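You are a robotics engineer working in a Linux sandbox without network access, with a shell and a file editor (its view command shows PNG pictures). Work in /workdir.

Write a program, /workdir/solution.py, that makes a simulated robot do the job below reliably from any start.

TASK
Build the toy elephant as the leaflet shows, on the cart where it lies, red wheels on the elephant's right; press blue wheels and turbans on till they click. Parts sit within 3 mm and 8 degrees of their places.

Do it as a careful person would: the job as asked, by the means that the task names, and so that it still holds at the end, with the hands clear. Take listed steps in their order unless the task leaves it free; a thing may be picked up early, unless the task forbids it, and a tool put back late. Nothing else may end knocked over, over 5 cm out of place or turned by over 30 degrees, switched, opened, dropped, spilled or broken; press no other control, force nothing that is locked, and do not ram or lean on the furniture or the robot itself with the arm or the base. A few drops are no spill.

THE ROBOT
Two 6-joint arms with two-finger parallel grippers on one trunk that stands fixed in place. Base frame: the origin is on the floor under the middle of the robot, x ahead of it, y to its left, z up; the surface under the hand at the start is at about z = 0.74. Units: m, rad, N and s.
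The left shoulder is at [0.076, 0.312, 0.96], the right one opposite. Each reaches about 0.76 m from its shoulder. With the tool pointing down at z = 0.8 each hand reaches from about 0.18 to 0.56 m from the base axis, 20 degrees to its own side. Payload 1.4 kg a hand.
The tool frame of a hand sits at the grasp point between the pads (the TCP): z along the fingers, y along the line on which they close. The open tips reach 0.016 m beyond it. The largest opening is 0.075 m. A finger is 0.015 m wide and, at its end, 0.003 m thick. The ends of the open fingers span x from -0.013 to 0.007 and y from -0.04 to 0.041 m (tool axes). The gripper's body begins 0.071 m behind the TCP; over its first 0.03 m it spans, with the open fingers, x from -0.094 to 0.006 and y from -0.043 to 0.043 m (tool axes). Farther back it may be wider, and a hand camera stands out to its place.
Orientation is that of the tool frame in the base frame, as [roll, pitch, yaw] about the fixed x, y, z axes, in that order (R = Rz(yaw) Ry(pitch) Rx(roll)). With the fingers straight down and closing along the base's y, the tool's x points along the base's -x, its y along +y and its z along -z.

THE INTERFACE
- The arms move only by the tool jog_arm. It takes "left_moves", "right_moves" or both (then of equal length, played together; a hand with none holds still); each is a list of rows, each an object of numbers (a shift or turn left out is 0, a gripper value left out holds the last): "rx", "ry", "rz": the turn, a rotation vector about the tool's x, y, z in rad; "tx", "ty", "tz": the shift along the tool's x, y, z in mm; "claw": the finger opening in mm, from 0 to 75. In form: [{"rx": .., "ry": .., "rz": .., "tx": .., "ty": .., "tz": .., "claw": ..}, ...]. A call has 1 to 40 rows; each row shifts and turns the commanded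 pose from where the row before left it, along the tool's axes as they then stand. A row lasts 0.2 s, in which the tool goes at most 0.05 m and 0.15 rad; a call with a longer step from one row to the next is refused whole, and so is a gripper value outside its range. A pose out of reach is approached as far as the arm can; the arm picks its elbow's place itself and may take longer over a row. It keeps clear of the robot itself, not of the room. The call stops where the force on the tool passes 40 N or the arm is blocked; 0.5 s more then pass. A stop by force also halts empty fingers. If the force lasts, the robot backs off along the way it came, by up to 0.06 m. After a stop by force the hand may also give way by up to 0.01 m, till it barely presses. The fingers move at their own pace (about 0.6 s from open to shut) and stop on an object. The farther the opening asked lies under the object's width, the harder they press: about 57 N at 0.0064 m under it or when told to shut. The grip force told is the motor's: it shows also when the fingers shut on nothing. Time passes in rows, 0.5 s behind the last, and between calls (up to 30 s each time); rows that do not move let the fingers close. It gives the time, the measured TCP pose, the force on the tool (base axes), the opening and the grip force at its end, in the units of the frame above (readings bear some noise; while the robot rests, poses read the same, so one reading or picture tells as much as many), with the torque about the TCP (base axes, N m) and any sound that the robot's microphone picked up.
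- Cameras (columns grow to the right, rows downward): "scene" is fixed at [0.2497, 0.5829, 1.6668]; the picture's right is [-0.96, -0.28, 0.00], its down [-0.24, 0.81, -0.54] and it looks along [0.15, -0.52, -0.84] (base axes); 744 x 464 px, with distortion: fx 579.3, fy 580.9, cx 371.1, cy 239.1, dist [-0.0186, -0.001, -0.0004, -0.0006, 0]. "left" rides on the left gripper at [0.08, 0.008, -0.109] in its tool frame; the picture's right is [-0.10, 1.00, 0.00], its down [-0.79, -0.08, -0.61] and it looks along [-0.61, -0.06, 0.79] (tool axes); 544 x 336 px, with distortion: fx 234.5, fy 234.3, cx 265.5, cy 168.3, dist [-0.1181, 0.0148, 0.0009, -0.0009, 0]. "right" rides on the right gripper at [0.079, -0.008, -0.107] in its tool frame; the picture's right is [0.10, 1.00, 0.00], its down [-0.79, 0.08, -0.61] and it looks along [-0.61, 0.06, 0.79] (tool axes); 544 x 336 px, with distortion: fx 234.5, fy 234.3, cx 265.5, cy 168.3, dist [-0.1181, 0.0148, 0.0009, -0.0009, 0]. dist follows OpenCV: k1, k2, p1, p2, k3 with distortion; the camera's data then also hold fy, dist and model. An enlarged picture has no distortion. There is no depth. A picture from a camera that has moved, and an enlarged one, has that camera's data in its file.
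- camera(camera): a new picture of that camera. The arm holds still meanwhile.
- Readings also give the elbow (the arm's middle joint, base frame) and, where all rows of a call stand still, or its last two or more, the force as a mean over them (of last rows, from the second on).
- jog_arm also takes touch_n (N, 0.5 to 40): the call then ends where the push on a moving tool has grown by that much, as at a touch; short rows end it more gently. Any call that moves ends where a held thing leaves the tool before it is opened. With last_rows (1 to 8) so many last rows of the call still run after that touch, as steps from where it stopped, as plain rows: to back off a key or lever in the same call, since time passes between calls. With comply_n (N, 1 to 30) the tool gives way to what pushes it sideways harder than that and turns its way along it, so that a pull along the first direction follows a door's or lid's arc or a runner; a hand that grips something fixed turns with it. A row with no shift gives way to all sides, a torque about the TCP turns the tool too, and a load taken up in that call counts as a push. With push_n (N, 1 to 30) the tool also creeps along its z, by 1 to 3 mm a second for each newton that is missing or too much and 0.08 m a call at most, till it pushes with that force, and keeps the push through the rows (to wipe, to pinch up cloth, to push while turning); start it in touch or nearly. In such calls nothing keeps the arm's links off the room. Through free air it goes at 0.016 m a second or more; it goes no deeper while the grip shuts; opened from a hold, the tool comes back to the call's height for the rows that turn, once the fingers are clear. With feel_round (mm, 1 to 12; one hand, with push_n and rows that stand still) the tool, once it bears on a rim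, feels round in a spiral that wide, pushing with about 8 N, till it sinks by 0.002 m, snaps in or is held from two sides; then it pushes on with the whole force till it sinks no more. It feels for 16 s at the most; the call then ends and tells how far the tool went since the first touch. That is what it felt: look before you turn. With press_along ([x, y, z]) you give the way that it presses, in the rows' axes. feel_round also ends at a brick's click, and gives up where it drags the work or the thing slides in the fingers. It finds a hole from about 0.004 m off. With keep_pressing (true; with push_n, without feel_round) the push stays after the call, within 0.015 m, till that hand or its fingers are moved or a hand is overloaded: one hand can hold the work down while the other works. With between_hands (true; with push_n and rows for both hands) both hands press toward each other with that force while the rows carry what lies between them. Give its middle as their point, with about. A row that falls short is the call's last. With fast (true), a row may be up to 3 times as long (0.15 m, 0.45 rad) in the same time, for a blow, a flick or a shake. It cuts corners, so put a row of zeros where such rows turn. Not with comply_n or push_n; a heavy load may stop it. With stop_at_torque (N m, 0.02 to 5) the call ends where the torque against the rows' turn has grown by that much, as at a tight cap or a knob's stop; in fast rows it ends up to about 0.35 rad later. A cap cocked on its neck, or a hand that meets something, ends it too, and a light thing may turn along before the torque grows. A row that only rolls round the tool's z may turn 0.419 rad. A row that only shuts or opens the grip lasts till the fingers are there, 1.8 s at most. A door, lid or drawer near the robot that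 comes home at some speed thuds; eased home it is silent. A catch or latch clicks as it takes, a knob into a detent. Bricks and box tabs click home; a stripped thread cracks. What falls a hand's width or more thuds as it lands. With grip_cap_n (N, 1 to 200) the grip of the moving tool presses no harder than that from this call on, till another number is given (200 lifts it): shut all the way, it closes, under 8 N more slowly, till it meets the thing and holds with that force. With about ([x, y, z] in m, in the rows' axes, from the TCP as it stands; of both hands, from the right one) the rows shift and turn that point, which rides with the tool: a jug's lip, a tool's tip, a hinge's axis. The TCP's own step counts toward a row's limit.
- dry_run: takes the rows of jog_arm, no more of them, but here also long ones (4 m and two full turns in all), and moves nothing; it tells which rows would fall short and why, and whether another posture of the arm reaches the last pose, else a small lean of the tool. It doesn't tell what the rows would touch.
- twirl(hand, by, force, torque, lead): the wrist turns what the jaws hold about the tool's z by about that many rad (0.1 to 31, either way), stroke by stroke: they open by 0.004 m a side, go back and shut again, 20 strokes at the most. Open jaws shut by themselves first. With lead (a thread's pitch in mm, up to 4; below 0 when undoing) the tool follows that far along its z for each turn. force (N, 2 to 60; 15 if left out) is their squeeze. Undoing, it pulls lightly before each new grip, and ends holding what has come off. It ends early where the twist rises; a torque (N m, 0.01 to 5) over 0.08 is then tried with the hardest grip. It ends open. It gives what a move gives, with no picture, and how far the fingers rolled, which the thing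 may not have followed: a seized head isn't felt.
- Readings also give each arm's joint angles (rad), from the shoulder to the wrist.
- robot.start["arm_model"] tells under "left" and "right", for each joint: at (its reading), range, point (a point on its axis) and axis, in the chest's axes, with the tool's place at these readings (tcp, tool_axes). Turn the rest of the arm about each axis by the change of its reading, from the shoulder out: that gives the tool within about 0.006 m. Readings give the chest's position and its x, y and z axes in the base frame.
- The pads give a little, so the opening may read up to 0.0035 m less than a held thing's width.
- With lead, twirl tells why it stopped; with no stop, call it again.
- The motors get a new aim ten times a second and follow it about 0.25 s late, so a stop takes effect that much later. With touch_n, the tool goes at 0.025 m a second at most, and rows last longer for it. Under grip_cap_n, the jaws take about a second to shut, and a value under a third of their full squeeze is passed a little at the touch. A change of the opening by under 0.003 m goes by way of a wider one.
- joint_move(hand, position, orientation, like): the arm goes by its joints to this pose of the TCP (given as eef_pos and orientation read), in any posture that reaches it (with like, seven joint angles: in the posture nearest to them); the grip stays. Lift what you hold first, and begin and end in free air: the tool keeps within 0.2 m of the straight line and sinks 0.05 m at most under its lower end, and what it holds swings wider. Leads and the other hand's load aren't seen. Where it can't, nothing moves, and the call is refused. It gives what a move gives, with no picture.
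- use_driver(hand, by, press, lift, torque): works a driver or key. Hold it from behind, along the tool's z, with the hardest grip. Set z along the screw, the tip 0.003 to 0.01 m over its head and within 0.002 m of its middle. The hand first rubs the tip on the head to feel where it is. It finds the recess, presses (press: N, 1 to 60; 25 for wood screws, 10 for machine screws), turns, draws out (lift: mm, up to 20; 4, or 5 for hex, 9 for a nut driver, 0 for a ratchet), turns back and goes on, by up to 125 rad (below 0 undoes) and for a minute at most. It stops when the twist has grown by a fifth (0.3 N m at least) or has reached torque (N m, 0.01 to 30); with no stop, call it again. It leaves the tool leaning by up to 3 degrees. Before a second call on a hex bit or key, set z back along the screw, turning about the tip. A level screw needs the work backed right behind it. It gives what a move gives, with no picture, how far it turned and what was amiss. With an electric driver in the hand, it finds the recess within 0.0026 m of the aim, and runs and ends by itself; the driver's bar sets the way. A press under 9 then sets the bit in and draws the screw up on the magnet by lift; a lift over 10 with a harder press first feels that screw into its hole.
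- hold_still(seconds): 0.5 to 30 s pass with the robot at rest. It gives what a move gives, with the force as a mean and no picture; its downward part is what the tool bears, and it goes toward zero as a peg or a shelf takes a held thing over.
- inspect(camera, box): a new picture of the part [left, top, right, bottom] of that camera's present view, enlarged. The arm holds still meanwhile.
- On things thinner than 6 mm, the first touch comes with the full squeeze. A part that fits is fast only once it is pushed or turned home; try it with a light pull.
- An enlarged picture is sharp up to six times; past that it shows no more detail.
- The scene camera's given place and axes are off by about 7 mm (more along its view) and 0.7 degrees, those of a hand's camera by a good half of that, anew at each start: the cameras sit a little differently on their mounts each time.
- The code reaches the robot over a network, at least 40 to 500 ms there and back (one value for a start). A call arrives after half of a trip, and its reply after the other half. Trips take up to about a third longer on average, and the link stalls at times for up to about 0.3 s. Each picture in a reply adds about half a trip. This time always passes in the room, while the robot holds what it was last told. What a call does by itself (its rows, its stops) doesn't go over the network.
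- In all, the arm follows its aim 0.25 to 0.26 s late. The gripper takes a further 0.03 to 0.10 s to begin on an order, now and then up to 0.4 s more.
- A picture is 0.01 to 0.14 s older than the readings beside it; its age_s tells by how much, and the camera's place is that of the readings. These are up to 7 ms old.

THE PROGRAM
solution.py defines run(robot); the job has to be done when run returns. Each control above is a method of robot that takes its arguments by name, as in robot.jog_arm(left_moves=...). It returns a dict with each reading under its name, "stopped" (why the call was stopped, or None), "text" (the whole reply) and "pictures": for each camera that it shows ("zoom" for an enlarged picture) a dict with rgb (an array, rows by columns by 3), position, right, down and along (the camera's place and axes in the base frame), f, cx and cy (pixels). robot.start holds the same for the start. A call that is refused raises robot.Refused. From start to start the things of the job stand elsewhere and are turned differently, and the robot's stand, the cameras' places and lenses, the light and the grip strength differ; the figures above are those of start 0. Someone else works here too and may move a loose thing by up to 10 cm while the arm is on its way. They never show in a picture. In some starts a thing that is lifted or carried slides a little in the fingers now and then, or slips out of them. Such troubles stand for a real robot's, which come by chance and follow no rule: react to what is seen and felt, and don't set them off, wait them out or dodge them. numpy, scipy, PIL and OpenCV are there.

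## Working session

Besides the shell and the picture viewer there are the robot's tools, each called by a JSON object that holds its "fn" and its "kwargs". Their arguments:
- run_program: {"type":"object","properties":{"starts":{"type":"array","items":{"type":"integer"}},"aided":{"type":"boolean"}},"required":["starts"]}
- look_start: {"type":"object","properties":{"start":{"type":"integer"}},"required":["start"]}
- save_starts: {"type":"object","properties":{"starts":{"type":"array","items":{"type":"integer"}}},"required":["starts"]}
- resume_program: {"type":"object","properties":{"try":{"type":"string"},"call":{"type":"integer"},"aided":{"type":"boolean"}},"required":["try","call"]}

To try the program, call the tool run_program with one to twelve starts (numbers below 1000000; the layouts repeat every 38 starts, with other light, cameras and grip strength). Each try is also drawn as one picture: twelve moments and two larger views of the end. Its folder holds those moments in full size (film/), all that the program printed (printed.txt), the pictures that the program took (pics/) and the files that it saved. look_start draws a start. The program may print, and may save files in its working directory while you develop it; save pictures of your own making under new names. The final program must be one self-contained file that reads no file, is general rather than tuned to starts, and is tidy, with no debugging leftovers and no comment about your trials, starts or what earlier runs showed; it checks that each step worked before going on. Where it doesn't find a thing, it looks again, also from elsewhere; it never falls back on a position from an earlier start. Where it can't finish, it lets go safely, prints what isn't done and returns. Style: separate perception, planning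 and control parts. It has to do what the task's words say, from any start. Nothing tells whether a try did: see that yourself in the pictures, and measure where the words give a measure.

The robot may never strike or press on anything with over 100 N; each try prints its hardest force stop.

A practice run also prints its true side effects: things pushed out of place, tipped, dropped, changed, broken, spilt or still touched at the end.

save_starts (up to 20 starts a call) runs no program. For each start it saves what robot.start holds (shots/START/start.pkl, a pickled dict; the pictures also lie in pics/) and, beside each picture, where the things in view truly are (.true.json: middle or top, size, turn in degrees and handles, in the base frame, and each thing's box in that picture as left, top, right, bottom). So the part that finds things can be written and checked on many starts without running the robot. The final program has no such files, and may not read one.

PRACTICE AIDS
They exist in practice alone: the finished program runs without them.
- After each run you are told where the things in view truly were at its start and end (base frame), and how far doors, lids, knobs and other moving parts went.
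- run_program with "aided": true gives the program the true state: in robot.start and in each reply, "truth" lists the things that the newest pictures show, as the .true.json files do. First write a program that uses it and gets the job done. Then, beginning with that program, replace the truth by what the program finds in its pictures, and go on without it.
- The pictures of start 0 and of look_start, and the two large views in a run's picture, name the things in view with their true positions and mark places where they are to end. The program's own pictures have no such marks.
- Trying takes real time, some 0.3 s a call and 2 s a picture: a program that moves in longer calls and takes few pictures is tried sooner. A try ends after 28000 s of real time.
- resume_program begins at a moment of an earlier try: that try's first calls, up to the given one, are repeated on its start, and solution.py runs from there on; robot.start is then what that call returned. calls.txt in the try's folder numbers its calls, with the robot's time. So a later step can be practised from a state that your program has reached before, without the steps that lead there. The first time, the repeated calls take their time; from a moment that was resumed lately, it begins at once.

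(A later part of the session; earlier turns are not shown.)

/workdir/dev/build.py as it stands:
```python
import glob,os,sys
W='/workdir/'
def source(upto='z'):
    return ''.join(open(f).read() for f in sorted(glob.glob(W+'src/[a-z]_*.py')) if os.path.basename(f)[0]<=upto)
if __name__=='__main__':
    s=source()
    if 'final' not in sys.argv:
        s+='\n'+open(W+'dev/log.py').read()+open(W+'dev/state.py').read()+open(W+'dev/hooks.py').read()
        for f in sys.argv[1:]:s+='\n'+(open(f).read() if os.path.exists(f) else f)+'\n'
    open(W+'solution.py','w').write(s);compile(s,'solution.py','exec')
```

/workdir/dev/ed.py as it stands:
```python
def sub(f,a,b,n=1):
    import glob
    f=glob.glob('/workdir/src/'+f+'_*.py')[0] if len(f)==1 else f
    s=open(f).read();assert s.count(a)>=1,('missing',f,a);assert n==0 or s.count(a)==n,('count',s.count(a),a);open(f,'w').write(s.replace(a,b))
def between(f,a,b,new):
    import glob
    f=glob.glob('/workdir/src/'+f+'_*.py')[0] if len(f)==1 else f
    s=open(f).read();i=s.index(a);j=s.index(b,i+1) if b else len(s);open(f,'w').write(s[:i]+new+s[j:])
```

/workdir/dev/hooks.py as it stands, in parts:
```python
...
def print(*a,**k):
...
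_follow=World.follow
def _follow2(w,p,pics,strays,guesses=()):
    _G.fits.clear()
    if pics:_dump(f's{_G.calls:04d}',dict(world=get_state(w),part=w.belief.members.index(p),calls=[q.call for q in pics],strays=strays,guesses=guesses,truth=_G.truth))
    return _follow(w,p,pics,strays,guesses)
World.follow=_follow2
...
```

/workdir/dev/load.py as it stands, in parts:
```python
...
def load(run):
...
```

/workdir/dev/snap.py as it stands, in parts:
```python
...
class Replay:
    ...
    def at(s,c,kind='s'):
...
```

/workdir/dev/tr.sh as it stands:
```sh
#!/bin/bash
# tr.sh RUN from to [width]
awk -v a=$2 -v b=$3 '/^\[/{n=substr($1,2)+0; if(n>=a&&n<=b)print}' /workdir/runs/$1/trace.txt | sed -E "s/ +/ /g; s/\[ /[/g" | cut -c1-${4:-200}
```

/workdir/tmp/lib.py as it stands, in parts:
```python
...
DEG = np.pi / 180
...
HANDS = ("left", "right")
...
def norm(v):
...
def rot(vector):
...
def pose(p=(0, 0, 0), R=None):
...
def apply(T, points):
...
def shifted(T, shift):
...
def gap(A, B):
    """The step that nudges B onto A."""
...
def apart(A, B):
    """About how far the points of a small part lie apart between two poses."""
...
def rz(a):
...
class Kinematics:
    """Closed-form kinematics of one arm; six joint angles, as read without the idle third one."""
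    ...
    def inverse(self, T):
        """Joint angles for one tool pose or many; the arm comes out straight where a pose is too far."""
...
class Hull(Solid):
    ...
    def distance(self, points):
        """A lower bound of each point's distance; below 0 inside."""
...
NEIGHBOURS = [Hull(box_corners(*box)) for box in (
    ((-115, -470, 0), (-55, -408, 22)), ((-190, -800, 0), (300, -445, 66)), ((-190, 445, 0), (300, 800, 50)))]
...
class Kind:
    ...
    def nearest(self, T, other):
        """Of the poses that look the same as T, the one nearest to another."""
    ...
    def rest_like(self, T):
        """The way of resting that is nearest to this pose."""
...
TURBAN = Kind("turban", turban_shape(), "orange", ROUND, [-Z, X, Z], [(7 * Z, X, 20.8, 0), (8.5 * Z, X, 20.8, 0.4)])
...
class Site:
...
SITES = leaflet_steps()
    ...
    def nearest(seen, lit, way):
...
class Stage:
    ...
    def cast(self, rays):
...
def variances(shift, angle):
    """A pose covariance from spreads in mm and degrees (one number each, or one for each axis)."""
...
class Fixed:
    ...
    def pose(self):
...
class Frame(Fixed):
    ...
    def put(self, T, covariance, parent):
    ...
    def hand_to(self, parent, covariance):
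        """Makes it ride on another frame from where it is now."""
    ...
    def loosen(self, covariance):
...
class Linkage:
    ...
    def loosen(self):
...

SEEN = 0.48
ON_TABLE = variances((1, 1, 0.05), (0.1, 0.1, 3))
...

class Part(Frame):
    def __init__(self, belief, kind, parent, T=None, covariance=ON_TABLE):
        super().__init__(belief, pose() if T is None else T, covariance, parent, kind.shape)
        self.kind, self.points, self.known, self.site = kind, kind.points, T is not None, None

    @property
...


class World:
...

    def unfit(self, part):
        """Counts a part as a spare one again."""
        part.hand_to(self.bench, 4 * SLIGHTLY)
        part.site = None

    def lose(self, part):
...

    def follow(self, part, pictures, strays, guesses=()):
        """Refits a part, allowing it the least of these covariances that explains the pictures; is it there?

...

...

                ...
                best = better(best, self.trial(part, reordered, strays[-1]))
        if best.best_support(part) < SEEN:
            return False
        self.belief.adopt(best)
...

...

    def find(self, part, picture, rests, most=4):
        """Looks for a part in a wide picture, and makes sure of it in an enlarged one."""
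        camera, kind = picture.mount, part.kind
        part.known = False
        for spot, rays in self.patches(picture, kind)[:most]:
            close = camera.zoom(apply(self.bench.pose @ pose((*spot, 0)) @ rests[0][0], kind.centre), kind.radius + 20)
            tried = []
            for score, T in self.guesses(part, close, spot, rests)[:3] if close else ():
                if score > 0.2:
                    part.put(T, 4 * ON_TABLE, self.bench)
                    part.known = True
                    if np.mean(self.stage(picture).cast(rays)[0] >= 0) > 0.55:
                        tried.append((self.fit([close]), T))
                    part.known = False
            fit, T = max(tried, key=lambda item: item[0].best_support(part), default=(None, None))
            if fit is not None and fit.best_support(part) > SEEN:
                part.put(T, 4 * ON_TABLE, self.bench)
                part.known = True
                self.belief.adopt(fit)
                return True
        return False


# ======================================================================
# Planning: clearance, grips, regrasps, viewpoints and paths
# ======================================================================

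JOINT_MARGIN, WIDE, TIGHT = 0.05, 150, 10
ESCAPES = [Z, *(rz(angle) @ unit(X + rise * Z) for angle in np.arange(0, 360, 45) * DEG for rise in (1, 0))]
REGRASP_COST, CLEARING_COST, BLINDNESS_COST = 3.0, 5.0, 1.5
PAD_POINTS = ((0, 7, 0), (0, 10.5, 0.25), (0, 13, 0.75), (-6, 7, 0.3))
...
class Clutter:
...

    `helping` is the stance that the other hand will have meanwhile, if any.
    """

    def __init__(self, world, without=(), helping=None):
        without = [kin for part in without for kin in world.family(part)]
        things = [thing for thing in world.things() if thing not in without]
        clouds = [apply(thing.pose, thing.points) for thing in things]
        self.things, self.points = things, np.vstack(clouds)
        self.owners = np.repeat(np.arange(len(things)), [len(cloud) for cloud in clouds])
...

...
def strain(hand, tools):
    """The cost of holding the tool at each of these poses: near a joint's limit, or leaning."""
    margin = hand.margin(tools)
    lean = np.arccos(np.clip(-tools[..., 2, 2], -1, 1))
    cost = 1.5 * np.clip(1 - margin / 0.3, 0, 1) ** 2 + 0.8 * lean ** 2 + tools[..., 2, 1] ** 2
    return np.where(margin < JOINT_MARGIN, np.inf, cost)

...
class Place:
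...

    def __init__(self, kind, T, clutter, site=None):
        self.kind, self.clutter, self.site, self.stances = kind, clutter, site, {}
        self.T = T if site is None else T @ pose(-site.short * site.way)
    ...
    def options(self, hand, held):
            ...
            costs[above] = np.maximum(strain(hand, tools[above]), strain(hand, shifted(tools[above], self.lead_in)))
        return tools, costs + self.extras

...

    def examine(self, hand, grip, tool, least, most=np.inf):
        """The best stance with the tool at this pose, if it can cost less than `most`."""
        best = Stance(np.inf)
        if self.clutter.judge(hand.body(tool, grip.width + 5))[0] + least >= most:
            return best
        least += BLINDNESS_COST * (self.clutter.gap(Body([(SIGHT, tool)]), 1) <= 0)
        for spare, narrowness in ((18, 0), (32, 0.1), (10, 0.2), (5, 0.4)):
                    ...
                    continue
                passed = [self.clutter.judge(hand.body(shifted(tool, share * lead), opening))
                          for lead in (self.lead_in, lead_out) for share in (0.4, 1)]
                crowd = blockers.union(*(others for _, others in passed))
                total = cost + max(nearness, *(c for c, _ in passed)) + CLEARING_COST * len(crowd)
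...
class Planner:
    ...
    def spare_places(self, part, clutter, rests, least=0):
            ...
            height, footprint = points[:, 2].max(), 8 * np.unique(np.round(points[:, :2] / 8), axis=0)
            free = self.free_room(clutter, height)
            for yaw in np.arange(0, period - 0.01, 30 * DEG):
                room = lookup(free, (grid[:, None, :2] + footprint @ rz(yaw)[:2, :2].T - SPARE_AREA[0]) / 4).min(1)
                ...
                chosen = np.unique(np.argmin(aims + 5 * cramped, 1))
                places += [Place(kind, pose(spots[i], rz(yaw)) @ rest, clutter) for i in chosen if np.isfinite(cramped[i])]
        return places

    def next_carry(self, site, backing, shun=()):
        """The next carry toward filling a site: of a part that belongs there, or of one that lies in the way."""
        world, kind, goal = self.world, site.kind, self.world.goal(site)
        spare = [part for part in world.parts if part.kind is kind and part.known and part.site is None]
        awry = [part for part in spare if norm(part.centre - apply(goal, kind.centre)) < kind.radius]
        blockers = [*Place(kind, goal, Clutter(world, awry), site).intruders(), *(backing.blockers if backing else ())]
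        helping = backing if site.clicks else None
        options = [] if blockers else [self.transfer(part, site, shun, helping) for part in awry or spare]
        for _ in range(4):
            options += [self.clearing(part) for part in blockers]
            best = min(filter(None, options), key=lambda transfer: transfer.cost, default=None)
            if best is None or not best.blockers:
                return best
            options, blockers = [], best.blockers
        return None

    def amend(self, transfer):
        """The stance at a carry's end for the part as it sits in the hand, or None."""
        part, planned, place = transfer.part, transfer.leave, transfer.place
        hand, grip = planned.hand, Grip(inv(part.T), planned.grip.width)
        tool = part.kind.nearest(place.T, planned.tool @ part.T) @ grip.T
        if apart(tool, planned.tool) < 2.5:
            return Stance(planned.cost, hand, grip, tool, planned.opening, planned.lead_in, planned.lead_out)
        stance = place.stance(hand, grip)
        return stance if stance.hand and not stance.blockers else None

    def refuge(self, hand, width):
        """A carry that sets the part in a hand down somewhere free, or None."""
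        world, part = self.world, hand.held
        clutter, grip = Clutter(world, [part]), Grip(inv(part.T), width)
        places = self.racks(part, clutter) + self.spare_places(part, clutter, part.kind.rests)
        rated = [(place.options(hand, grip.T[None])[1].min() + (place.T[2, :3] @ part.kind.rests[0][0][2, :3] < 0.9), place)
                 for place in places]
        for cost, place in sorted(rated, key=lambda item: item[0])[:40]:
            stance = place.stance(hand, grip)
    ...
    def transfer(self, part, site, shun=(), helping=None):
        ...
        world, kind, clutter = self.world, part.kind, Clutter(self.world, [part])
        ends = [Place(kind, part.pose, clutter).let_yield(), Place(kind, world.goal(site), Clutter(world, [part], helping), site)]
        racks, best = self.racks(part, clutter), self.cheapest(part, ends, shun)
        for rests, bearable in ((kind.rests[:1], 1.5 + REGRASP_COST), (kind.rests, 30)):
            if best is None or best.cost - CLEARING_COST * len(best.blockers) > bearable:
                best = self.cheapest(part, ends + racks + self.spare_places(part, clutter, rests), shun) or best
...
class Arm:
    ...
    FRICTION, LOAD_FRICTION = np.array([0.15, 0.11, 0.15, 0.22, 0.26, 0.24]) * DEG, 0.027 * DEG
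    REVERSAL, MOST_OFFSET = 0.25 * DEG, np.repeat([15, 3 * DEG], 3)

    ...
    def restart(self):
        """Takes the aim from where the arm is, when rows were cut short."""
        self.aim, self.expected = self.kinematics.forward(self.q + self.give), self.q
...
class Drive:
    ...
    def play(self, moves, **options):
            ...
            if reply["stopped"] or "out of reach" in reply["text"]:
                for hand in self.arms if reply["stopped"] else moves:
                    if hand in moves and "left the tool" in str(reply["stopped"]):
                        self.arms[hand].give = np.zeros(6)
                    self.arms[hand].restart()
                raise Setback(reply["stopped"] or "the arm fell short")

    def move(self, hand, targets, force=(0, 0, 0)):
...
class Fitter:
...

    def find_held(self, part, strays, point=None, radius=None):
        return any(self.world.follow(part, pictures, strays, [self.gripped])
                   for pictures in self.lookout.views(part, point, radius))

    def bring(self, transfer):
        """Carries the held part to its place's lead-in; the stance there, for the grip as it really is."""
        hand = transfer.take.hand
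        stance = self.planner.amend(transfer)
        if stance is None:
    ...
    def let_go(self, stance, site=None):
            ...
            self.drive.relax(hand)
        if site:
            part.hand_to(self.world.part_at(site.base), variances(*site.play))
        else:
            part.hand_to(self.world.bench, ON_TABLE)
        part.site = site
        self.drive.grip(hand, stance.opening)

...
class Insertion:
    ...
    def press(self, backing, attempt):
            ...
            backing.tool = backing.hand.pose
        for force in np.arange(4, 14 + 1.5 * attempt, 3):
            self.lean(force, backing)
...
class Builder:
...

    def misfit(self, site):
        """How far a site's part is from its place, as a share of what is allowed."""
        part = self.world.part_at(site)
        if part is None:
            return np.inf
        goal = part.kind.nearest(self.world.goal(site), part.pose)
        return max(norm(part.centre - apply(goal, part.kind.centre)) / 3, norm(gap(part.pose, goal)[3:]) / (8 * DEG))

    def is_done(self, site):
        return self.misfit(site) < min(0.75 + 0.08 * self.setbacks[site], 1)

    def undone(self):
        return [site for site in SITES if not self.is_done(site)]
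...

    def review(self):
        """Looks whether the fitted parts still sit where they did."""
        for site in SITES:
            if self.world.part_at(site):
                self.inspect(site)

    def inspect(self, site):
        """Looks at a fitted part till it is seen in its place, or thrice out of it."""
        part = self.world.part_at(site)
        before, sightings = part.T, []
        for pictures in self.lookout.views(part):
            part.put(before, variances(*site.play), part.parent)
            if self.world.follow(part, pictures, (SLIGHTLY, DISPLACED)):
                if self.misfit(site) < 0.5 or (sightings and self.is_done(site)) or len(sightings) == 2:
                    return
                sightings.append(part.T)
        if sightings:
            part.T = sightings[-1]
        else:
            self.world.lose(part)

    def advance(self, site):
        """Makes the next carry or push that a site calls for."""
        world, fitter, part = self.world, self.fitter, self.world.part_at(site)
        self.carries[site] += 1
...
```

```bash
cd /workdir/dev && cat > t45.py <<'E'
from snap import *
import glob,os
np.set_printoptions(precision=2,suppress=True,linewidth=200)
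rows_=[]
for run in sorted(glob.glob('../runs/025_*')):
    L,P=load(run)
    for name in HANDS:
        K=Kinematics(name);T=tool_reading(L[0][2],name);prev=None
        for c,(n,kw,rep) in enumerate(L):
            if n=='jog_arm' and (rep.get('stopped') or 'out of reach' in rep['text']):break
            if name+'_moves' not in kw:continue
            T0=T
            for row in kw[name+'_moves']:
                T=T@pose([row.get(k,0) for k in('tx','ty','tz')],rot(np.radians(np.degrees([row.get(k,0) for k in("rx","ry","rz")]).round(2))))
            R=tool_reading(rep,name);g=gap(R,T)
            if prev is not None and len(kw[name+'_moves'])==1:
                rows_.append((*np.degrees(K.inverse(T)),*(g-prev)[:3]))
            if run.endswith('start2') and name=='left' and 437<c<450:print(c,T[:3,3],R[:3,3],np.degrees(K.inverse(T)),np.degrees(K.inverse(R)-K.inverse(T)))
            prev=g
A=np.array(rows_)
for lo in range(30,150,10):
    m=(A[:,2]>=lo)&(A[:,2]<lo+10)
    if m.sum():print(lo,m.sum(),A[m,6:].std(0))
E
python t45.py
```

```text
438 [450.09 -81.05 797.57] [450.8 -82.  802.2] [ 51.52  66.96  44.93  62.22  98.64 -96.  ] [ 0.01 -0.4  -0.21  0.23  0.03  0.02]
439 [449.82 -81.85 771.69] [449.4 -82.2 775. ] [ 51.45  68.78  47.17  58.15  98.18 -96.57] [ 0.14 -0.2  -0.31  0.5   0.26  0.33]
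440 [453.51 -83.87 780.35] [451.9 -82.2 777.2] [ 51.33  68.05  46.78  58.18  98.34 -96.48] [ 0.01  0.4  -0.17  0.45 -0.06  0.11]
442 [453.23 -81.9  779.48] [451.2 -81.1 775.9] [ 51.31  67.86  47.42  57.94  98.65 -96.33] [ 0.07  0.1   0.54 -0.24 -0.15 -0.02]
443 [451.99 -81.3  775.16] [452.4 -82.2 778.6] [ 51.31  68.68  46.64  58.55  98.41 -96.34] [ 0.05 -0.62  0.52 -0.37  0.08  0.04]
444 [451.26 -80.36 773.82] [451.9 -81.8 778.2] [ 51.3   68.72  46.85  58.58  98.4  -96.39] [ 0.04 -0.53  0.1  -0.08 -0.01  0.06]
445 [451.88 -80.38 774.44] [452.1 -82.8 778.2] [ 51.28  68.5   47.18  58.23  98.49 -96.37] [ 0.14 -0.36 -0.09 -0.07 -0.01  0.02]
446 [451.68 -79.15 773.8 ] [450.2 -80.4 773.7] [ 51.19  68.66  46.94  58.63  98.4  -96.33] [ 0.22 -0.28  0.62 -0.48  0.04  0.01]
447 [454.36 -80.75 779.95] [455.1 -84.2 785.1] [ 51.08  68.19  46.58  58.7   98.43 -96.36] [ 0.16  0.02 -1.17  0.67 -0.   -0.11]
448 [455.41 -84.77 785.83] [456.1 -86.8 788.3] [ 51.27  68.08  45.52  59.18  98.46 -96.52] [ 0.06  0.53 -1.63  1.02 -0.05  0.09]
449 [455.41 -84.77 785.83] [455.  -85.2 784.5] [ 51.27  68.08  45.52  59.18  98.46 -96.52] [ 0.06  0.66 -1.06  0.72 -0.01  0.15]
30 7 [1.1  0.66 3.38]
40 196 [1.08 0.94 3.52]
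50 199 [1.07 0.92 3.1 ]
60 214 [1.05 0.89 2.47]
70 172 [1.03 0.93 2.16]
80 134 [1.19 0.98 2.47]
90 85 [1.15 0.9  2.07]
100 112 [1.31 1.03 1.78]
110 109 [1.21 0.88 1.65]
120 89 [1.34 1.03 1.24]
130 30 [1.25 0.86 1.23]
140 16 [1.29 0.72 1.12]
```

```bash
cd /workdir && rm -rf tmp/src_025 && cp -r src tmp/src_025 && cat > tmp/e.py <<'E'
from ed import *
# --- 1: approval
sub('f','''        self.kind, self.points, self.known, self.site = kind, kind.points, T is not None, None
''','''        self.kind, self.points, self.known = kind, kind.points, T is not None
        self.site, self.approved = None, False
''')
sub('f','''class Part(Frame):
''','''class Part(Frame):
    """It is `known` while its pose is; once fitted it has a `site`, and is `approved` when found to sit well there."""

''')
sub('f','''        part.hand_to(self.bench, 4 * SLIGHTLY)
        part.site = None
''','''        part.hand_to(self.bench, 4 * SLIGHTLY)
        part.site, part.approved = None, False
''')
sub('f','''    def unfit(self, part):''','''    def count_fitted(self, part, site):
        """Counts a part as fitted. One that has clicked is home beyond doubt, though its base may have given way."""
        base = self.part_at(site.base)
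        part.hand_to(base, variances(*site.play))
        part.site, part.approved = site, site.clicks
        if site.clicks:
            part.T = part.kind.nearest(site.T, part.T)
            base.loosen(variances(*site.base.play))

    def unfit(self, part):''')
sub('j','''        if site:
            part.hand_to(self.world.part_at(site.base), variances(*site.play))
        else:
            part.hand_to(self.world.bench, ON_TABLE)
        part.site = site
''','''        if site:
            self.world.count_fitted(part, site)
        else:
            part.hand_to(self.world.bench, ON_TABLE)
''')
between('k','    def misfit(self, site):','    def undone(self):','''    def misfit(self, site):
        """How far a site's part is from its place, as a share of what is allowed."""
        part = self.world.part_at(site)
        goal = part.kind.nearest(self.world.goal(site), part.pose)
        return max(norm(part.centre - apply(goal, part.kind.centre)) / 3, norm(gap(part.pose, goal)[3:]) / (8 * DEG))

    def is_done(self, site):
        part = self.world.part_at(site)
        return part is not None and part.approved

''')
between('k','    def review(self):','    def advance(self, site):','''    def review(self):
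        """Looks whether the fitted parts still sit where they did."""
        for site in SITES:
            if self.world.part_at(site) and not site.clicks:
                self.inspect(site)

    def inspect(self, site):
        """Looks at a fitted part, with what is on it, till it is seen in its place or thrice out of it."""
        part = self.world.part_at(site)
        before, sightings = part.T, []
        allowed = 1 if part.approved else min(0.75 + 0.08 * self.setbacks[site], 1)
        for pictures in self.lookout.views(part):
            part.put(before, variances(*site.play), part.parent)
            if self.world.follow(part, pictures, (SLIGHTLY, DISPLACED)):
                sightings.append(part.T)
                if self.misfit(site) < (0.5 if len(sightings) == 1 else allowed) or len(sightings) == 3:
                    break
        if sightings:
            part.T = sightings[-1]
            part.approved = self.misfit(site) < allowed
        else:
            self.world.lose(part)

''')
sub('k','''            self.inspect(site)
            if not self.is_done(site):
                raise''','''            self.inspect(site.base if site.clicks else site)
            if not self.is_done(site):
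                raise''')
# --- 2: closed fingers
sub('g','''        if self.clutter.judge(hand.body(tool, grip.width + 5))[0] + least >= most:
            return best
''','''        shut = [self.clutter.judge(hand.body(tool, grip.width - 1))]
        if shut[0][0] + least >= most:
            return best
        shut += [self.clutter.judge(hand.body(shifted(tool, share * self.lead_in), grip.width - 1)) for share in (0.4, 1)]
''')
sub('g','''                passed = [self.clutter.judge(hand.body(shifted(tool, share * lead), opening))
                          for lead in (self.lead_in, lead_out) for share in (0.4, 1)]
''','''                passed = shut + [self.clutter.judge(hand.body(shifted(tool, share * lead_out), opening)) for share in (0.4, 1)]
''')
# --- 3: restart
sub('h','np.repeat([15, 3 * DEG], 3)','np.repeat([25, 4 * DEG], 3)')
sub('h','''                for hand in self.arms if reply["stopped"] else moves:
                    if hand in moves and "left the tool" in str(reply["stopped"]):
                        self.arms[hand].give = np.zeros(6)
                    self.arms[hand].restart()
                raise Setback(reply["stopped"] or "the arm fell short")
''','''                self.recover(moves, reply["stopped"])
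                raise Setback(reply["stopped"] or "the arm fell short")

    def recover(self, moving, stopped):
        """Finds the aims again after rows were cut short. A stop ends the push of both arms."""
        for hand, arm in self.arms.items():
            if stopped:
                emptied = hand in moving and "left the tool" in stopped
                arm.give = np.zeros(6) if emptied else arm.give_under(arm.q, 0 * Z)
            if stopped or hand in moving:
                arm.restart()
''')
sub('h','''        """Takes the aim from where the arm is, when rows were cut short."""''','''        """Takes the aim from where the arm is."""''')
sub('j','np.arange(4, 14 + 1.5 * attempt, 3)','np.arange(4, 11 + 1.5 * attempt, 3)')
# --- 4: rolling rests
sub('g','REGRASP_COST, CLEARING_COST, BLINDNESS_COST = 3.0, 5.0, 1.5','REGRASP_COST, CLEARING_COST, BLINDNESS_COST, ROLLING_COST = 3.0, 5.0, 1.5, 8.0')
sub('g','''    def __init__(self, kind, T, clutter, site=None):
        self.kind, self.clutter, self.site, self.stances = kind, clutter, site, {}''','''    def __init__(self, kind, T, clutter, site=None, toll=0.0):
        self.kind, self.clutter, self.site, self.toll, self.stances = kind, clutter, site, toll, {}''')
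sub('g','return tools, costs + self.extras','return tools, costs + self.extras + self.toll')
sub('g','''            free = self.free_room(clutter, height)
''','''            free, toll = self.free_room(clutter, height), ROLLING_COST * (kind.round and abs(rest[2, 2]) < 0.1)
''')
sub('g','''                places += [Place(kind, pose(spots[i], rz(yaw)) @ rest, clutter) for i in chosen if np.isfinite(cramped[i])]''',
'''                places += [Place(kind, pose(spots[i], rz(yaw)) @ rest, clutter, toll=toll)
                           for i in chosen if np.isfinite(cramped[i])]''')
between('g','        places = self.racks(part, clutter) + self.spare_places(part, clutter, part.kind.rests)','        for cost, place in sorted','''        usual, *others = part.kind.rests
        choices = (self.racks(part, clutter), self.spare_places(part, clutter, [usual]), self.spare_places(part, clutter, others))
        rated = [(place.options(hand, grip.T[None])[1].min() + rank, place)
                 for rank, places in enumerate(choices) for place in places if not place.toll]
''')
# awry parts leave their site the way they came in
between('g','        ends = [Place(kind, part.pose, clutter).let_yield()','        racks, best','''        ends = [Place(kind, part.pose, clutter).let_yield(), Place(kind, world.goal(site), Clutter(world, [part], helping), site)]
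        if apart(kind.nearest(world.goal(site), part.pose), part.pose) < site.depth + 5:
            ends[0].lead_in = ends[1].lead_in
''')
# --- 5: find
between('f','    def find(self, part, picture, rests, most=4):',None,'''    def find(self, part, picture, rests, most=4):
        """Looks for a part in a wide picture, and takes the likeness that enlarged ones bear out best."""
        likenesses = []
        for spot, rays in self.patches(picture, part.kind)[:most]:
            likenesses += self.likenesses(part, picture, spot, rays, rests)
            if any(merit > SURE for merit, _, _ in likenesses):
                break
        if likenesses:
            _, fit, T = max(likenesses, key=lambda item: item[0])
            part.put(T, 4 * ON_TABLE, self.bench)
            part.known = True
            self.belief.adopt(fit)
        return part.known

    def likenesses(self, part, picture, spot, rays, rests):
        """(merit, fit, pose) for each pose in which a missing part would explain a patch."""
        kind, found = part.kind, []
        close = picture.mount.zoom(apply(self.bench.pose @ pose((*spot, 0)) @ rests[0][0], kind.centre), kind.radius + 20)
        for score, T in self.guesses(part, close, spot, rests)[:3] if close else ():
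            part.put(T, 4 * ON_TABLE, self.bench)
            part.known = True
            if score > 0.2 and np.mean(self.stage(picture).cast(rays)[0] >= 0) > 0.55:
                fit = self.fit([close])
                foreign = any(zone.distance(apply(T, kind.centre[None]))[0] < 10 for zone in NEIGHBOURS)
                if fit.best_support(part) > (SURE if foreign else SEEN):
                    found.append((fit.best_support(part) - 0.08 * (kind.rest_like(T) is not kind.rests[0]), fit, T))
            part.known = False
        return found
''')
sub('f','SEEN = 0.48','FAINT, SEEN, SURE = 0.3, 0.48, 0.66')
# --- 7
sub('f','def follow(self, part, pictures, strays, guesses=()):','def follow(self, part, pictures, strays, guesses=(), least=SEEN):')
sub('f','''        if best.best_support(part) < SEEN:
            return False''','''        if best.best_support(part) < least:
            return False''')
between('j','    def find_held(','    def bring(','''    def find_held(self, part, strays, point=None, radius=None):
        """Refits the held part. A faint likeness will do if no picture shows it sitting otherwise."""
        for pictures in self.lookout.views(part, point, radius):
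            if self.world.follow(part, pictures, strays, [self.gripped]):
                return True
        return self.world.follow(part, self.lookout.close_ups(part, point, radius), strays[:1], least=FAINT)

''')
sub('/workdir/dev/hooks.py','def _follow2(w,p,pics,strays,guesses=()):','def _follow2(w,p,pics,strays,guesses=(),**k):')
sub('/workdir/dev/hooks.py','return _follow(w,p,pics,strays,guesses)','return _follow(w,p,pics,strays,guesses,**k)')
# --- 8 stretched arm
sub('g','''    """The cost of holding the tool at each of these poses: near a joint's limit, or leaning."""
    margin = hand.margin(tools)
    lean = np.arccos(np.clip(-tools[..., 2, 2], -1, 1))
    cost = 1.5 * np.clip(1 - margin / 0.3, 0, 1) ** 2 + 0.8 * lean ** 2 + tools[..., 2, 1] ** 2
''','''    """The cost of holding the tool at each of these poses: near a joint's limit, with the arm stretched, or leaning."""
    q = hand.joints(tools)
    margin, stretch = hand.kinematics.margin(q), np.clip(65 * DEG - q[..., 2], 0, None)
    lean = np.arccos(np.clip(-tools[..., 2, 2], -1, 1))
    cost = 1.5 * np.clip(1 - margin / 0.3, 0, 1) ** 2 + 3 * stretch ** 2 + 0.8 * lean ** 2 + tools[..., 2, 1] ** 2
''')
# --- 6 look ahead
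sub('g','''    `helping` is the stance that the other hand will have meanwhile, if any.
    """

    def __init__(self, world, without=(), helping=None):
        without = [kin for part in without for kin in world.family(part)]
        things = [thing for thing in world.things() if thing not in without]
        clouds = [apply(thing.pose, thing.points) for thing in things]
''','''    `helping` is the stance that the other hand will have meanwhile, if any, and `filled` the sites that will be.
    """

    def __init__(self, world, without=(), helping=None, filled=()):
        without = [kin for part in without for kin in world.family(part)]
        things = [thing for thing in world.things() if thing not in without]
        clouds = [apply(thing.pose, thing.points) for thing in things]
        things, clouds = [*things, *filled], clouds + [apply(world.goal(site), site.kind.points) for site in filled]
''')
sub('g','''    def examine(self, hand, grip''','''    def hardship(self, hands):
        """The cost of the easiest stance here, if no loose part were in the way."""
        ways, least = grips(self.kind), np.inf
        held = np.array([grip.T for grip in ways])
        holds = [(cost, hand, grip) for hand in hands for cost, grip in zip(self.options(hand, held)[1].min(1), ways)]
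        for cost, hand, grip in sorted(holds, key=lambda hold: hold[0]):
            if cost + 0.3 >= least:
                break
            stance = self.stance(hand, grip)
            least = min(least, stance.cost - CLEARING_COST * len(stance.blockers))
        return least

    def examine(self, hand, grip''')
between('g','    def next_carry(','    def amend(','''    def next_carry(self, site, backing, shun=()):
        """The next carry toward filling a site: of a part that belongs there, or of one that has to go first."""
        world, kind, goal = self.world, site.kind, self.world.goal(site)
        spare = [part for part in world.parts if part.kind is kind and part.known and part.site is None]
        awry = [part for part in spare if norm(part.centre - apply(goal, kind.centre)) < kind.radius]
        blockers = [*Place(kind, goal, Clutter(world, awry), site).intruders(), *(backing.blockers if backing else ())]
        clearing = self.first_of([self.clearing(part) for part in blockers or self.endangered(site)])
        if clearing or blockers:
            return clearing
        return self.first_of([self.transfer(part, site, shun, backing if site.clicks else None) for part in awry or spare])

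    def first_of(self, options):
        """The cheapest of these carries, or one that clears the way for it; or None."""
        for _ in range(4):
            best = min(filter(None, options), key=lambda transfer: transfer.cost, default=None)
            if best is None or not best.blockers:
                return best
            options = [self.clearing(part) for part in best.blockers]
        return None

    def endangered(self, site):
        """The loose parts that would be much harder to take once a site is filled."""
        world, middle = self.world, apply(self.world.goal(site), site.kind.centre)

        def hardship(part, *filled):
            return Place(part.kind, part.pose, Clutter(world, [part], filled=filled)).hardship(world.hands.values())

        near = [part for part in filter(world.lies_loose, world.things())
                if part.kind is not site.kind and norm((part.centre - middle)[:2]) < site.kind.radius + 110]
        return [part for part in near if (later := hardship(part, site)) > 1.2 and later > hardship(part) + 0.5]

''')
E
PYTHONPATH=dev python tmp/e.py && python dev/build.py 'MOST_SETBACKS=3' && cat dev/snap.py dev/t44.py; ls runs/025_start5/snap | grep '^a'; grep -n 'ADVANCE\|##\|find' runs/025_start5/trace.txt | cut -c1-150 | head -60
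```

```text
from off import *
import gzip
exec(open('/workdir/dev/state.py').read())
class Replay:
    def __init__(s,run):
        s.dir='/workdir/runs/'+run;L,P=load(run);s.P={p['call']:p for p in P};s.L=L
        s.start=dict(L[0][2]);s.start['pictures']={k:dict(v,rgb=cv2.imread(f'{s.dir}/pics/000_{k}.png')[...,::-1]) for k,v in s.start['pictures'].items()}
        s.w=World(s);s.calls=sorted(int(f[-7:-3]) for f in glob.glob(s.dir+'/snap/s*'))
    def pic(s,c):
        p=s.P[c];return Picture(dict(p,rgb=rgb(p)),s.w.scene if p['camera']=='scene' else s.w.hands[p['camera']].camera)
    def at(s,c,kind='s'):
        d=pickle.load(gzip.open(f'{s.dir}/snap/{kind}{c:04d}.gz'));set_state(s.w,d['world']);s.d=d
        if kind=='s':return s.w.belief.members[d['part']],[s.pic(k) for k in d['calls']],d['strays']
def sheet(w,pics,part=None,sc=1,raw=False):
    views=w.belief.predict(pics,w.present(),[part] if part else w.things(),np.zeros(len(w.belief.P)))
    for f,o,J in views:o.search(3);o.evidence(np.zeros(6),0)
    return [im for p in pics for im in ([overlay(p,[],sc)] if raw else [])+[overlay(p,views,sc)]]
def grid(ims,cols,h=336,w=544):
    ims=[cv2.resize(i,(w,h),interpolation=cv2.INTER_AREA) for i in ims]
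    while len(ims)%cols:ims.append(0*ims[0])
    save('/workdir/tmp/v.png',np.vstack([np.hstack(ims[i:i+cols]) for i in range(0,len(ims),cols)]))
def pose_at(r,c):
    """belief of the last snapshot before c, arms as read at c"""
    r.at(max(k for k in r.calls if k<=c));w=r.w
    rep=next(r.L[j][2] for j in range(c,0,-1) if 'left_eef_pos' in r.L[j][2])
    for h in w.hands.values():h.read(h.kinematics.inverse(tool_reading(rep,h.name)),np.zeros(6),1e3*rep[h.name+'_gripper_width'])
    return w
from snap import *
np.set_printoptions(precision=1,suppress=True,linewidth=200)
for a in sys.argv[1:]:
    run,c,name=a.split(':');r=Replay(run);w=pose_at(r,int(c));h=w.hands[name];pl=Planner(w);t=time.time()
    rt=pl.route(h,pl.rest_pose(h),h.opening);cl=Clutter(w,[h.held])
    print(a,rt and (rt.leaving,len(rt.path),[round(cl.gap(h.body(shifted(h.pose,s*rt.leaving),h.opening,True),30),1) for s in (0,.25,.5,.75,1)]),round(time.time()-t,1))
a0039.gz
a0086.gz
a0140.gz
a0187.gz
a0212.gz
a0241.gz
a0264.gz
a0309.gz
a0353.gz
a0406.gz
a0445.gz
a0491.gz
a0530.gz
a0569.gz
a0603.gz
a0638.gz
a0672.gz
a0702.gz
2:[6]  find -> parasol True scene [16.5  8.5  0.5] [ 593.5 -277.5  776.5] up-0.63
3:[9]  find -> elephant True scene [ 8.4  6.5 -0.2] [536.4 272.5 790.8] up1.00
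4:[11]  find -> saddle True scene [ 5.9  2.6 -0.9] [240.9 418.6 759.1] up1.00
5:[12]  find -> seat True scene [ 6.5  4.7 -0.7] [336.5 369.7 750.3] up1.00
6:[13]  find -> rider True scene [12.6  6.4  0.1] [ 488.6 -157.6  764.1] up1.00
7:[14]  find -> rider True scene [12.9  7.4  0.1] [591.9 -61.6 764.1] up1.00
8:[15]  find -> guard True scene [14.1  4.5  0.2] [ 377.1 -223.5  762.2] up1.00
9:[15]  find -> guard False scene   up1.00
10:[18]  find -> turban False scene   up1.00
14:[20]  find -> guard False left   up1.00
15:[21]  find -> turban True left [2.5 2.8 0.3] [508.5 -10.2 748.3] up1.00
16:[23]  find -> turban False left   up1.00
19:[25]  find -> guard False left   up1.00
20:[29]  find -> turban False left   up1.00
24:[34]  find -> guard True right [8.3 1.1 0.5] [ 255.3 -305.9  762.5] up1.00
25:[35]  find -> turban True right [8.1 2.  0.7] [ 321.1 -231.   748.7] up1.00
29:[39] ADVANCE front axle t=56 real=80 cpu=9
50:[86] ADVANCE rear axle t=118 real=170 cpu=17
71:[140] ADVANCE front blue wheel t=182 real=252 cpu=24
95:[187] ADVANCE rear blue wheel t=257 real=380 cpu=42
101:[197] ## Setback at the rear blue wheel: the hand doesn't get to its pose
113:[212] ADVANCE rear blue wheel t=307 real=450 cpu=51
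124:[241] ADVANCE rear blue wheel t=344 real=502 cpu=57
131:[249] ## Setback at the rear blue wheel: the turban isn't where it was
143:[264] ADVANCE rear blue wheel t=392 real=559 cpu=66
167:[309] ADVANCE elephant t=455 real=659 cpu=78
187:[353] ADVANCE ears t=518 real=737 cpu=88
208:[406] ADVANCE saddle t=586 real=829 cpu=97
229:[445] ADVANCE seat t=647 real=910 cpu=105
251:[491] ADVANCE rear rider t=693 real=986 cpu=117
272:[530] ADVANCE front rider t=755 real=1051 cpu=124
292:[569] ADVANCE rear turban t=799 real=1101 cpu=131
314:[603] ADVANCE front turban t=846 real=1161 cpu=142
317:[604] ## Setback at the front turban: no way to do it was found
348:[638] ADVANCE front turban t=913 real=1254 cpu=163
351:[639] ## Setback at the front turban: no way to do it was found
382:[672] ADVANCE front turban t=984 real=1355 cpu=186
385:[673] ## Setback at the front turban: no way to do it was found
414:[702] ADVANCE front turban t=1040 real=1436 cpu=206
417:[703] ## Setback at the front turban: no way to do it was found
418:[705] ## Stopped, since no way to do it was found. Not done: front turban, parasol, rear guard, front guard.
```

```bash
cd /workdir && dev/tr.sh 025_start5 187 275 200; cat dev/state.py
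```

```text
[187] follow -> wheel True r0.81x76 r0.78x43 / r0.81x77 r0.83x43 err[6.4 3.7 0.4] sd[0.29, 0.2, 0.28]
[187] inspect -> front blue wheel 0.44 [0.8 -0.3 -1. ] [-0.1 -0. -0.1]
[187] ADVANCE rear blue wheel t=257 real=380 cpu=42
[188] next_carry rear blue wheel <left c0.5 z[0.0, -0.54, -0.84] x[-1. -0. -0.] at[517.5 88.5 780.3] o0> .
[188] next_carry -> <turban 5.0 to [268.6 -3.5 740.2]>
[188] take turban <right c3.7 z[-0.05, 0.17, -0.99] x[-0.3 0.9 0.2] at[512.3 -10.4 760.3] o39>
[188] route -> right [0. 0. 0.] [0. 36. -0.]
[193] follow -> turban True r0.93x37 r0.29x14 / r0.90x39 r0.30x15 / r0.29x15 r0.94x37 err[5.8 5.1 0.4] sd[0.17, 0.18, 0.1]
[197] ## Setback at the rear blue wheel: the hand doesn't get to its pose
[200] route -> right [-0. -25.5 25.5] [-0. -0. -0.]
[202] follow -> axle False err[7. 4.6 1. ] sd[0.6, 1.0, 0.61]
[203] view -> left True [-165. -60.2 176.3]
[205] follow -> axle True s0.92x160 l0.79x16 / s0.93x160 l0.80x17 err[6.8 3.9 0.4] sd[0.14, 0.17, 0.21]
[205] inspect -> front axle 0.28 [-0.6 -0.1 -0.2] [0.2 0. -0.2]
[207] follow -> axle True s0.90x160 l0.75x42 / s0.91x160 l0.72x45 err[6.9 5.3 0.7] sd[0.15, 0.14, 0.16]
[207] inspect -> rear axle 0.28 [-0.3 0.2 -0.1] [0.4 -0. -0.8]
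[208] follow -> wheel True l0.68x96 / l0.74x121 err[6.3 4.7 1.5] sd[0.62, 0.16, 0.67]
[210] view -> right True [-159. -3.3 158.3]
[212] follow -> wheel True r0.87x78 r0.76x45 / r0.89x87 r0.76x51 err[7.2 3.8 0.3] sd[0.27, 0.17, 0.27]
[212] inspect -> front blue wheel 0.17 [0.3 0.1 -0.4] [-0.2 -0. -0.2]
[212] ADVANCE rear blue wheel t=307 real=450 cpu=51
[213] next_carry rear blue wheel <left c0.5 z[0.0, -0.54, -0.84] x[-1. -0. -0.] at[518.9 88.6 780.1] o0> .
[213] next_carry -> <rider 0.0 to [399.1 -296.1 740.5]>
[213] take rider <right c0.0 z[-0.0, 0.0, -1.0] x[-0.3 1. 0. ] at[484.3 -158.9 765.4] o36>
[218] follow -> rider True r0.86x101 s0.89x123 r0.78x55 / r0.86x101 s0.88x126 r0.81x56 err[7.4 5.2 0.2] sd[0.11, 0.13, 0.07]
[224] follow -> rider True r0.87x112 s0.89x123 / r0.87x114 s0.87x123 err[7.3 5.1 0.2] sd[0.13, 0.16, 0.07]
[230] follow -> rider True r0.85x100 s0.88x104 / r0.83x99 s0.87x99 err[7.3 5.2 0.1] sd[0.17, 0.28, 0.33] inhand[-1.4 0.1 24. ][0.008, -0.001, -1.0] w16.8
[230] bring <rider 0.0 to [399.1 -296.1 740.5]>
[233] follow -> rider True r0.83x99 s0.86x97 / r0.84x99 s0.85x97 err[8.8 3. -0.4] sd[0.23, 0.54, 0.42] inhand[-1.4 0.1 24.1][0.009, -0.001, -1.0] w16.8
[233] set_down <right c0.0 z[-0.0, 0.01, -1.0] x[0. 1. 0.] at[399. -294.9 764.5] o36> .
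[241] follow -> rider True r0.86x102 s0.88x124 / r0.83x100 s0.85x124 err[8.9 3.9 0.2] sd[0.17, 0.24, 0.07]
[241] ADVANCE rear blue wheel t=344 real=502 cpu=57
[244] follow -> guard True r0.72x44 s0.85x116 / r0.73x42 s0.84x116 err[7.8 3.5 0.2] sd[0.14, 0.18, 0.09]
[244] next_carry rear blue wheel <left c0.5 z[0.0, -0.54, -0.84] x[-1. -0. -0.] at[518.1 88.6 780.2] o0> .
[244] next_carry -> <turban 4.1 to [424.8 -183.7 740.5]>
[244] take turban <right c1.5 z[0.19, 0.74, -0.64] x[-0.2 -0.6 -0.8] at[508. -17.7 757.3] o39>
[244] route -> right [0. 0. 0.] [5.8 22.2 -19.3]
[249] follow -> turban True r0.02x160 r0.01x91 / r0.86x160 r0.83x89 err[6.9 3. 0.8] sd[0.14, 0.47, 0.16]
[249] ## Setback at the rear blue wheel: the turban isn't where it was
[252] route -> right [-6.1 -22.2 19.3] [-0. -0. -0.]
[254] follow -> axle False err[5.9 4.3 0.6] sd[0.6, 1.0, 0.6]
[255] view -> left True [-166. -60. 174.3]
[257] follow -> axle True s0.92x160 l0.80x16 / s0.93x160 l0.80x16 err[5.9 4.1 0.3] sd[0.14, 0.17, 0.2]
[257] inspect -> front axle 0.26 [-0.5 -0.3 -0.3] [0.3 0. -0. ]
[259] follow -> axle True s0.90x160 l0.74x41 / s0.90x160 l0.70x44 err[6.1 5.3 0.7] sd[0.15, 0.14, 0.16]
[259] inspect -> rear axle 0.20 [-0.1 0.2 -0.1] [0.2 -0. -0.6]
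[260] follow -> wheel True l0.67x97 / l0.72x122 err[4.4 4.9 2. ] sd[0.66, 0.16, 0.7]
[262] view -> right True [-147.4 54.3 159.4]
[264] follow -> wheel True r0.87x69 r0.84x35 / r0.88x59 r0.84x31 err[6.4 4.1 0.4] sd[0.26, 0.19, 0.26]
[264] inspect -> front blue wheel 0.10 [0.2 0.2 -0. ] [-0.2 -0. 0. ]
[264] ADVANCE rear blue wheel t=392 real=559 cpu=66
[265] next_carry rear blue wheel <left c0.5 z[0.0, -0.54, -0.84] x[-1. -0. -0.] at[518.1 88.7 780.1] o0> .
[265] next_carry -> <wheel 1.8 to rear blue wheel>
[265] take wheel <right c0.3 z[-0.0, 0.57, -0.82] x[0. -0.8 -0.6] at[405.3 -126.7 776.5] o65>
[270] follow -> wheel True r0.89x160 s0.54x64 r0.92x160 / r0.90x160 s0.55x67 r0.91x160 err[7.4 4.2 -0.1] sd[0.11, 0.14, 0.05]
[275] follow -> wheel True r0.87x160 s0.54x67 / r0.86x160 s0.54x65 err[7.6 4.2 -0.1] sd[0.13, 0.18, 0.05]

def get_state(w):
    M=w.belief.members;S=[]
    for m in M:
        d={k:v for k,v in vars(m).items() if k in('T','errors','q','load','slack','known','opening')}
        for k in('parent','held'):
            if hasattr(m,k):d[k]=None if getattr(m,k) is None else M.index(getattr(m,k))
        if hasattr(m,'site'):d['site']=m.site and m.site.name
        if isinstance(m,Hand):d['fixed']=[f.T for f in m.fingers+m.links]
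        S.append(d)
    import copy
    return copy.deepcopy((w.belief.P,S))
def set_state(w,state):
    import copy
    P,S=copy.deepcopy(state);M=w.belief.members
    for m,d in zip(M,S):
        if len(d.get('errors',()))==24:
            i=m.slots.start+18;d['errors']=np.insert(d['errors'],[18]*6,0);P=np.insert(np.insert(P,[i]*6,0,0),[i]*6,0,1);P[i:i+6,i:i+6]=np.diag(m.SPREAD[18:24]**2)
    w.belief.P=np.pad(P,(0,len(w.belief.P)-len(P)))
    for m,d in zip(M,S):
        for k,v in d.items():
            if k in('parent','held'):v=None if v is None else M[v]
            if k=='site':v=next((s for s in SITES if s.name==v),None)
            if k=='fixed':
                for f,T in zip(m.fingers+m.links,v):f.T=T
            else:setattr(m,k,v)
        m.memo=None
```

```bash
cd /workdir/dev && sed -i "s/'known','opening')/'known','opening','approved')/" state.py && cat t13.py; cat off.py | head -30; cat > t46.py <<'E'
from snap import *
np.set_printoptions(precision=1,suppress=True,linewidth=200)
r=Replay('025_start5')
for c,i in ((39,0),(86,1),(140,2),(187,3),(264,3)):
    r.at(c,'a');w=r.w;pl=Planner(w);t=time.time();site=SITES[i]
    e=pl.endangered(site);t1=time.time()-t
    tb=[p for p in w.parts if p.kind is TURBAN][0]
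    print(c,site.name,[p.kind.name for p in e],round(t1,1),[Place(TURBAN,tb.pose,Clutter(w,[tb],filled=f)).hardship(w.hands.values()) for f in ((),(site,))])
    tr=pl.next_carry(site,pl.backing(site.base or site));print('  ',tr.part.kind.name,tr.cost,tr.take.cost,tr.take.tool[:3,2],tr.place.T[:3,3],round(time.time()-t,1))
E
python t46.py; python - <<'E'
import json,glob
for f in glob.glob('/workdir/shots/5/pics/*scene*.true.json')+glob.glob('/workdir/shots/5/*.true.json'):
    for t in json.load(open(f)) if isinstance(json.load(open(f)),list) else json.load(open(f)).get('things',[]):print(t.get('name'),t.get('centre'))
E
```

```text
from off import *
def plan_all(w,n):
    pl=Planner(w);out=[];t00=time.time()
    for h in w.hands.values():put_hand(h,pl.rest_pose(h))
    for site in SITES:
        for it in range(7):
            t0=time.time();tag='';b=None
            if site.kind in(WHEEL,AXLE):
                b=pl.backing(site.base or site)
                tag='**NOBACK**' if b is None else f'b{b.cost:.1f}'
            t=pl.next_carry(site,b)
            if t is None:
                out.append(f'**FAIL {site.name}**');p=[p for p in w.parts if p.kind is site.kind and p.site is None][0];p.put(site.T,ON_TABLE,w.part_at(site.base));p.site=site;break
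            if t.part.kind is not site.kind:tag='clear-'
            p=t.part;h=t.take.hand;[put_hand(k,pl.rest_pose(k)) for k in w.hands.values()]
            a=pl.route(h,shifted(t.take.tool,t.take.lead_out),t.take.opening);put_hand(h,t.take.tool,t.take.grip.width);p.put(inv(t.take.grip.T),ON_TABLE,h);h.held=p
            put_hand(h,shifted(t.take.tool,t.take.lead_in));b=pl.route(h,shifted(t.leave.tool,t.leave.lead_in),h.opening);put_hand(h,t.leave.tool);h.held=None
            p.hand_to(w.part_at(site.base) if t.place.site else w.bench,ON_TABLE);p.site=t.place.site
            put_hand(h,shifted(t.leave.tool,t.leave.lead_out));c=pl.route(h,pl.rest_pose(h),t.leave.opening)
            if p.site:p.T=site.T
            out.append(f"{tag}{p.kind.name[:3]}:{h.name[0]}{t.cost:.1f}({lean(t.take.tool):.0f}{'s'*int(t.take.askew)},{lean(t.leave.tool):.0f}){'' if p.site else '>'}"+''.join(f'**NOPATH{k}**' for k,v in enumerate((a,b,c)) if v is None)+(f'[{time.time()-t0:.0f}s]' if time.time()-t0>5 else ''))
            if p.site:break
        else:out.append('**LOOP**');break
    print(n,w.bench.T[:2,3],f'{time.time()-t00:.0f}s',*[o for o in out if os.environ.get('ALL') or '*' in o or '>' in o],flush=True)
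if __name__=='__main__':
    for n in map(int,sys.argv[1:]):plan_all(true_world(n),n)
import os;os.environ['OPENBLAS_NUM_THREADS']='1'
import sys,json,pickle,time,glob;sys.path[:0]=['/workdir/dev']
from load import *
import build
open('/workdir/tmp/lib.py','w').write(build.source())
exec(compile(build.source(),'/workdir/tmp/lib.py','exec'),globals())
from mont import mont
np.set_printoptions(precision=2,suppress=True,linewidth=200)
KINDS={k.name:k for k in (CART,AXLE,WHEEL,ELEPHANT,EARS,SADDLE,SEAT,RIDER,GUARD,TURBAN,PARASOL)}
def save(f,im):cv2.imwrite(f,im[...,::-1])
def truths(n):
    T={}
    for f in glob.glob(f'/workdir/shots/{n}/pics/*.true.json'):
        for t in json.load(open(f))['things']:
            if 'centre' in t:T[t['name'],tuple(t['centre'])]=t
    return list(T.values())
def overlay(pic,views,sc=1):
    im=cv2.resize(np.clip(pic.rgb,0,255).astype(np.uint8),None,fx=sc,fy=sc,interpolation=cv2.INTER_CUBIC)
    for f,o,J in views:
        if o.picture is not pic:continue
        w=getattr(o,'weights',np.zeros(len(o.pixels)))
        for u,k in zip(o.pixels,w):
            cv2.circle(im,tuple(int(v) for v in np.round(((u+.5)*sc-.5)*16)),14,(0,255,0) if k>.5 else (255,0,255),-1,cv2.LINE_AA,4)
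    return im
class Still:
    """fake robot: start pictures only; zooms are resampled crops"""
    def __init__(s,n):s.start=pickle.load(open(f'/workdir/shots/{n}/start.pkl','rb'));s.n=0
    def camera(s,camera):return s.start
    def inspect(s,camera,box):
        s.n+=1;p=s.start['pictures'][camera];k=min(2.5,p['rgb'].shape[1]/(box[2]-box[0]))
39 front axle [] 1.1 [np.float64(3.0761168284920366), np.float64(3.0761168284920366)]
   axle 0.4028988982633961 1.9642703838627643e-06 [ 0.  0. -1.] [358.   83.4 767.7] 5.0
86 rear axle ['turban'] 1.1 [np.float64(3.093882693186929), inf]
   turban 5.0545452512653295 3.765990525047624 [-0.   0.2 -1. ] [268.1  -3.8 740.3] 5.6
140 front blue wheel [] 0.0 [inf, inf]
   wheel 1.7393748363751254 0.4346498395851056 [-0.   0.6 -0.8] [358.   -5.6 769.1] 7.9
187 rear blue wheel ['turban'] 1.2 [np.float64(3.569383787559758), inf]
   rider 6.202850229009016e-07 6.202850227688558e-07 [-0. -0. -1.] [ 397.4 -296.3  740.8] 4.7
264 rear blue wheel ['turban'] 1.7 [np.float64(3.2430320054941366), inf]
   turban 5.242917888495823 3.933025168480377 [-0.   0.2 -1. ] [269.2  -3.  740. ] 8.2
red wheel with axle [0.318, 0.23, 0.768]
red wheel with axle [0.398, 0.23, 0.768]
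wooden elephant [0.528, 0.266, 0.791]
elephant ears [0.533, -0.157, 0.77]
red saddle [0.235, 0.416, 0.76]
yellow seat [0.33, 0.365, 0.751]
toy parasol [0.577, -0.286, 0.776]
blue rider [0.579, -0.069, 0.764]
green guard [0.363, -0.228, 0.762]
blue rider [0.476, -0.164, 0.764]
green guard [0.247, -0.307, 0.762]
blue wheel [0.318, -0.12, 0.768]
blue wheel [0.398, -0.12, 0.768]
orange turban [0.506, -0.013, 0.748]
orange turban [0.313, -0.233, 0.748]
pine toy cart [0.433, 0.03, 0.776]
```

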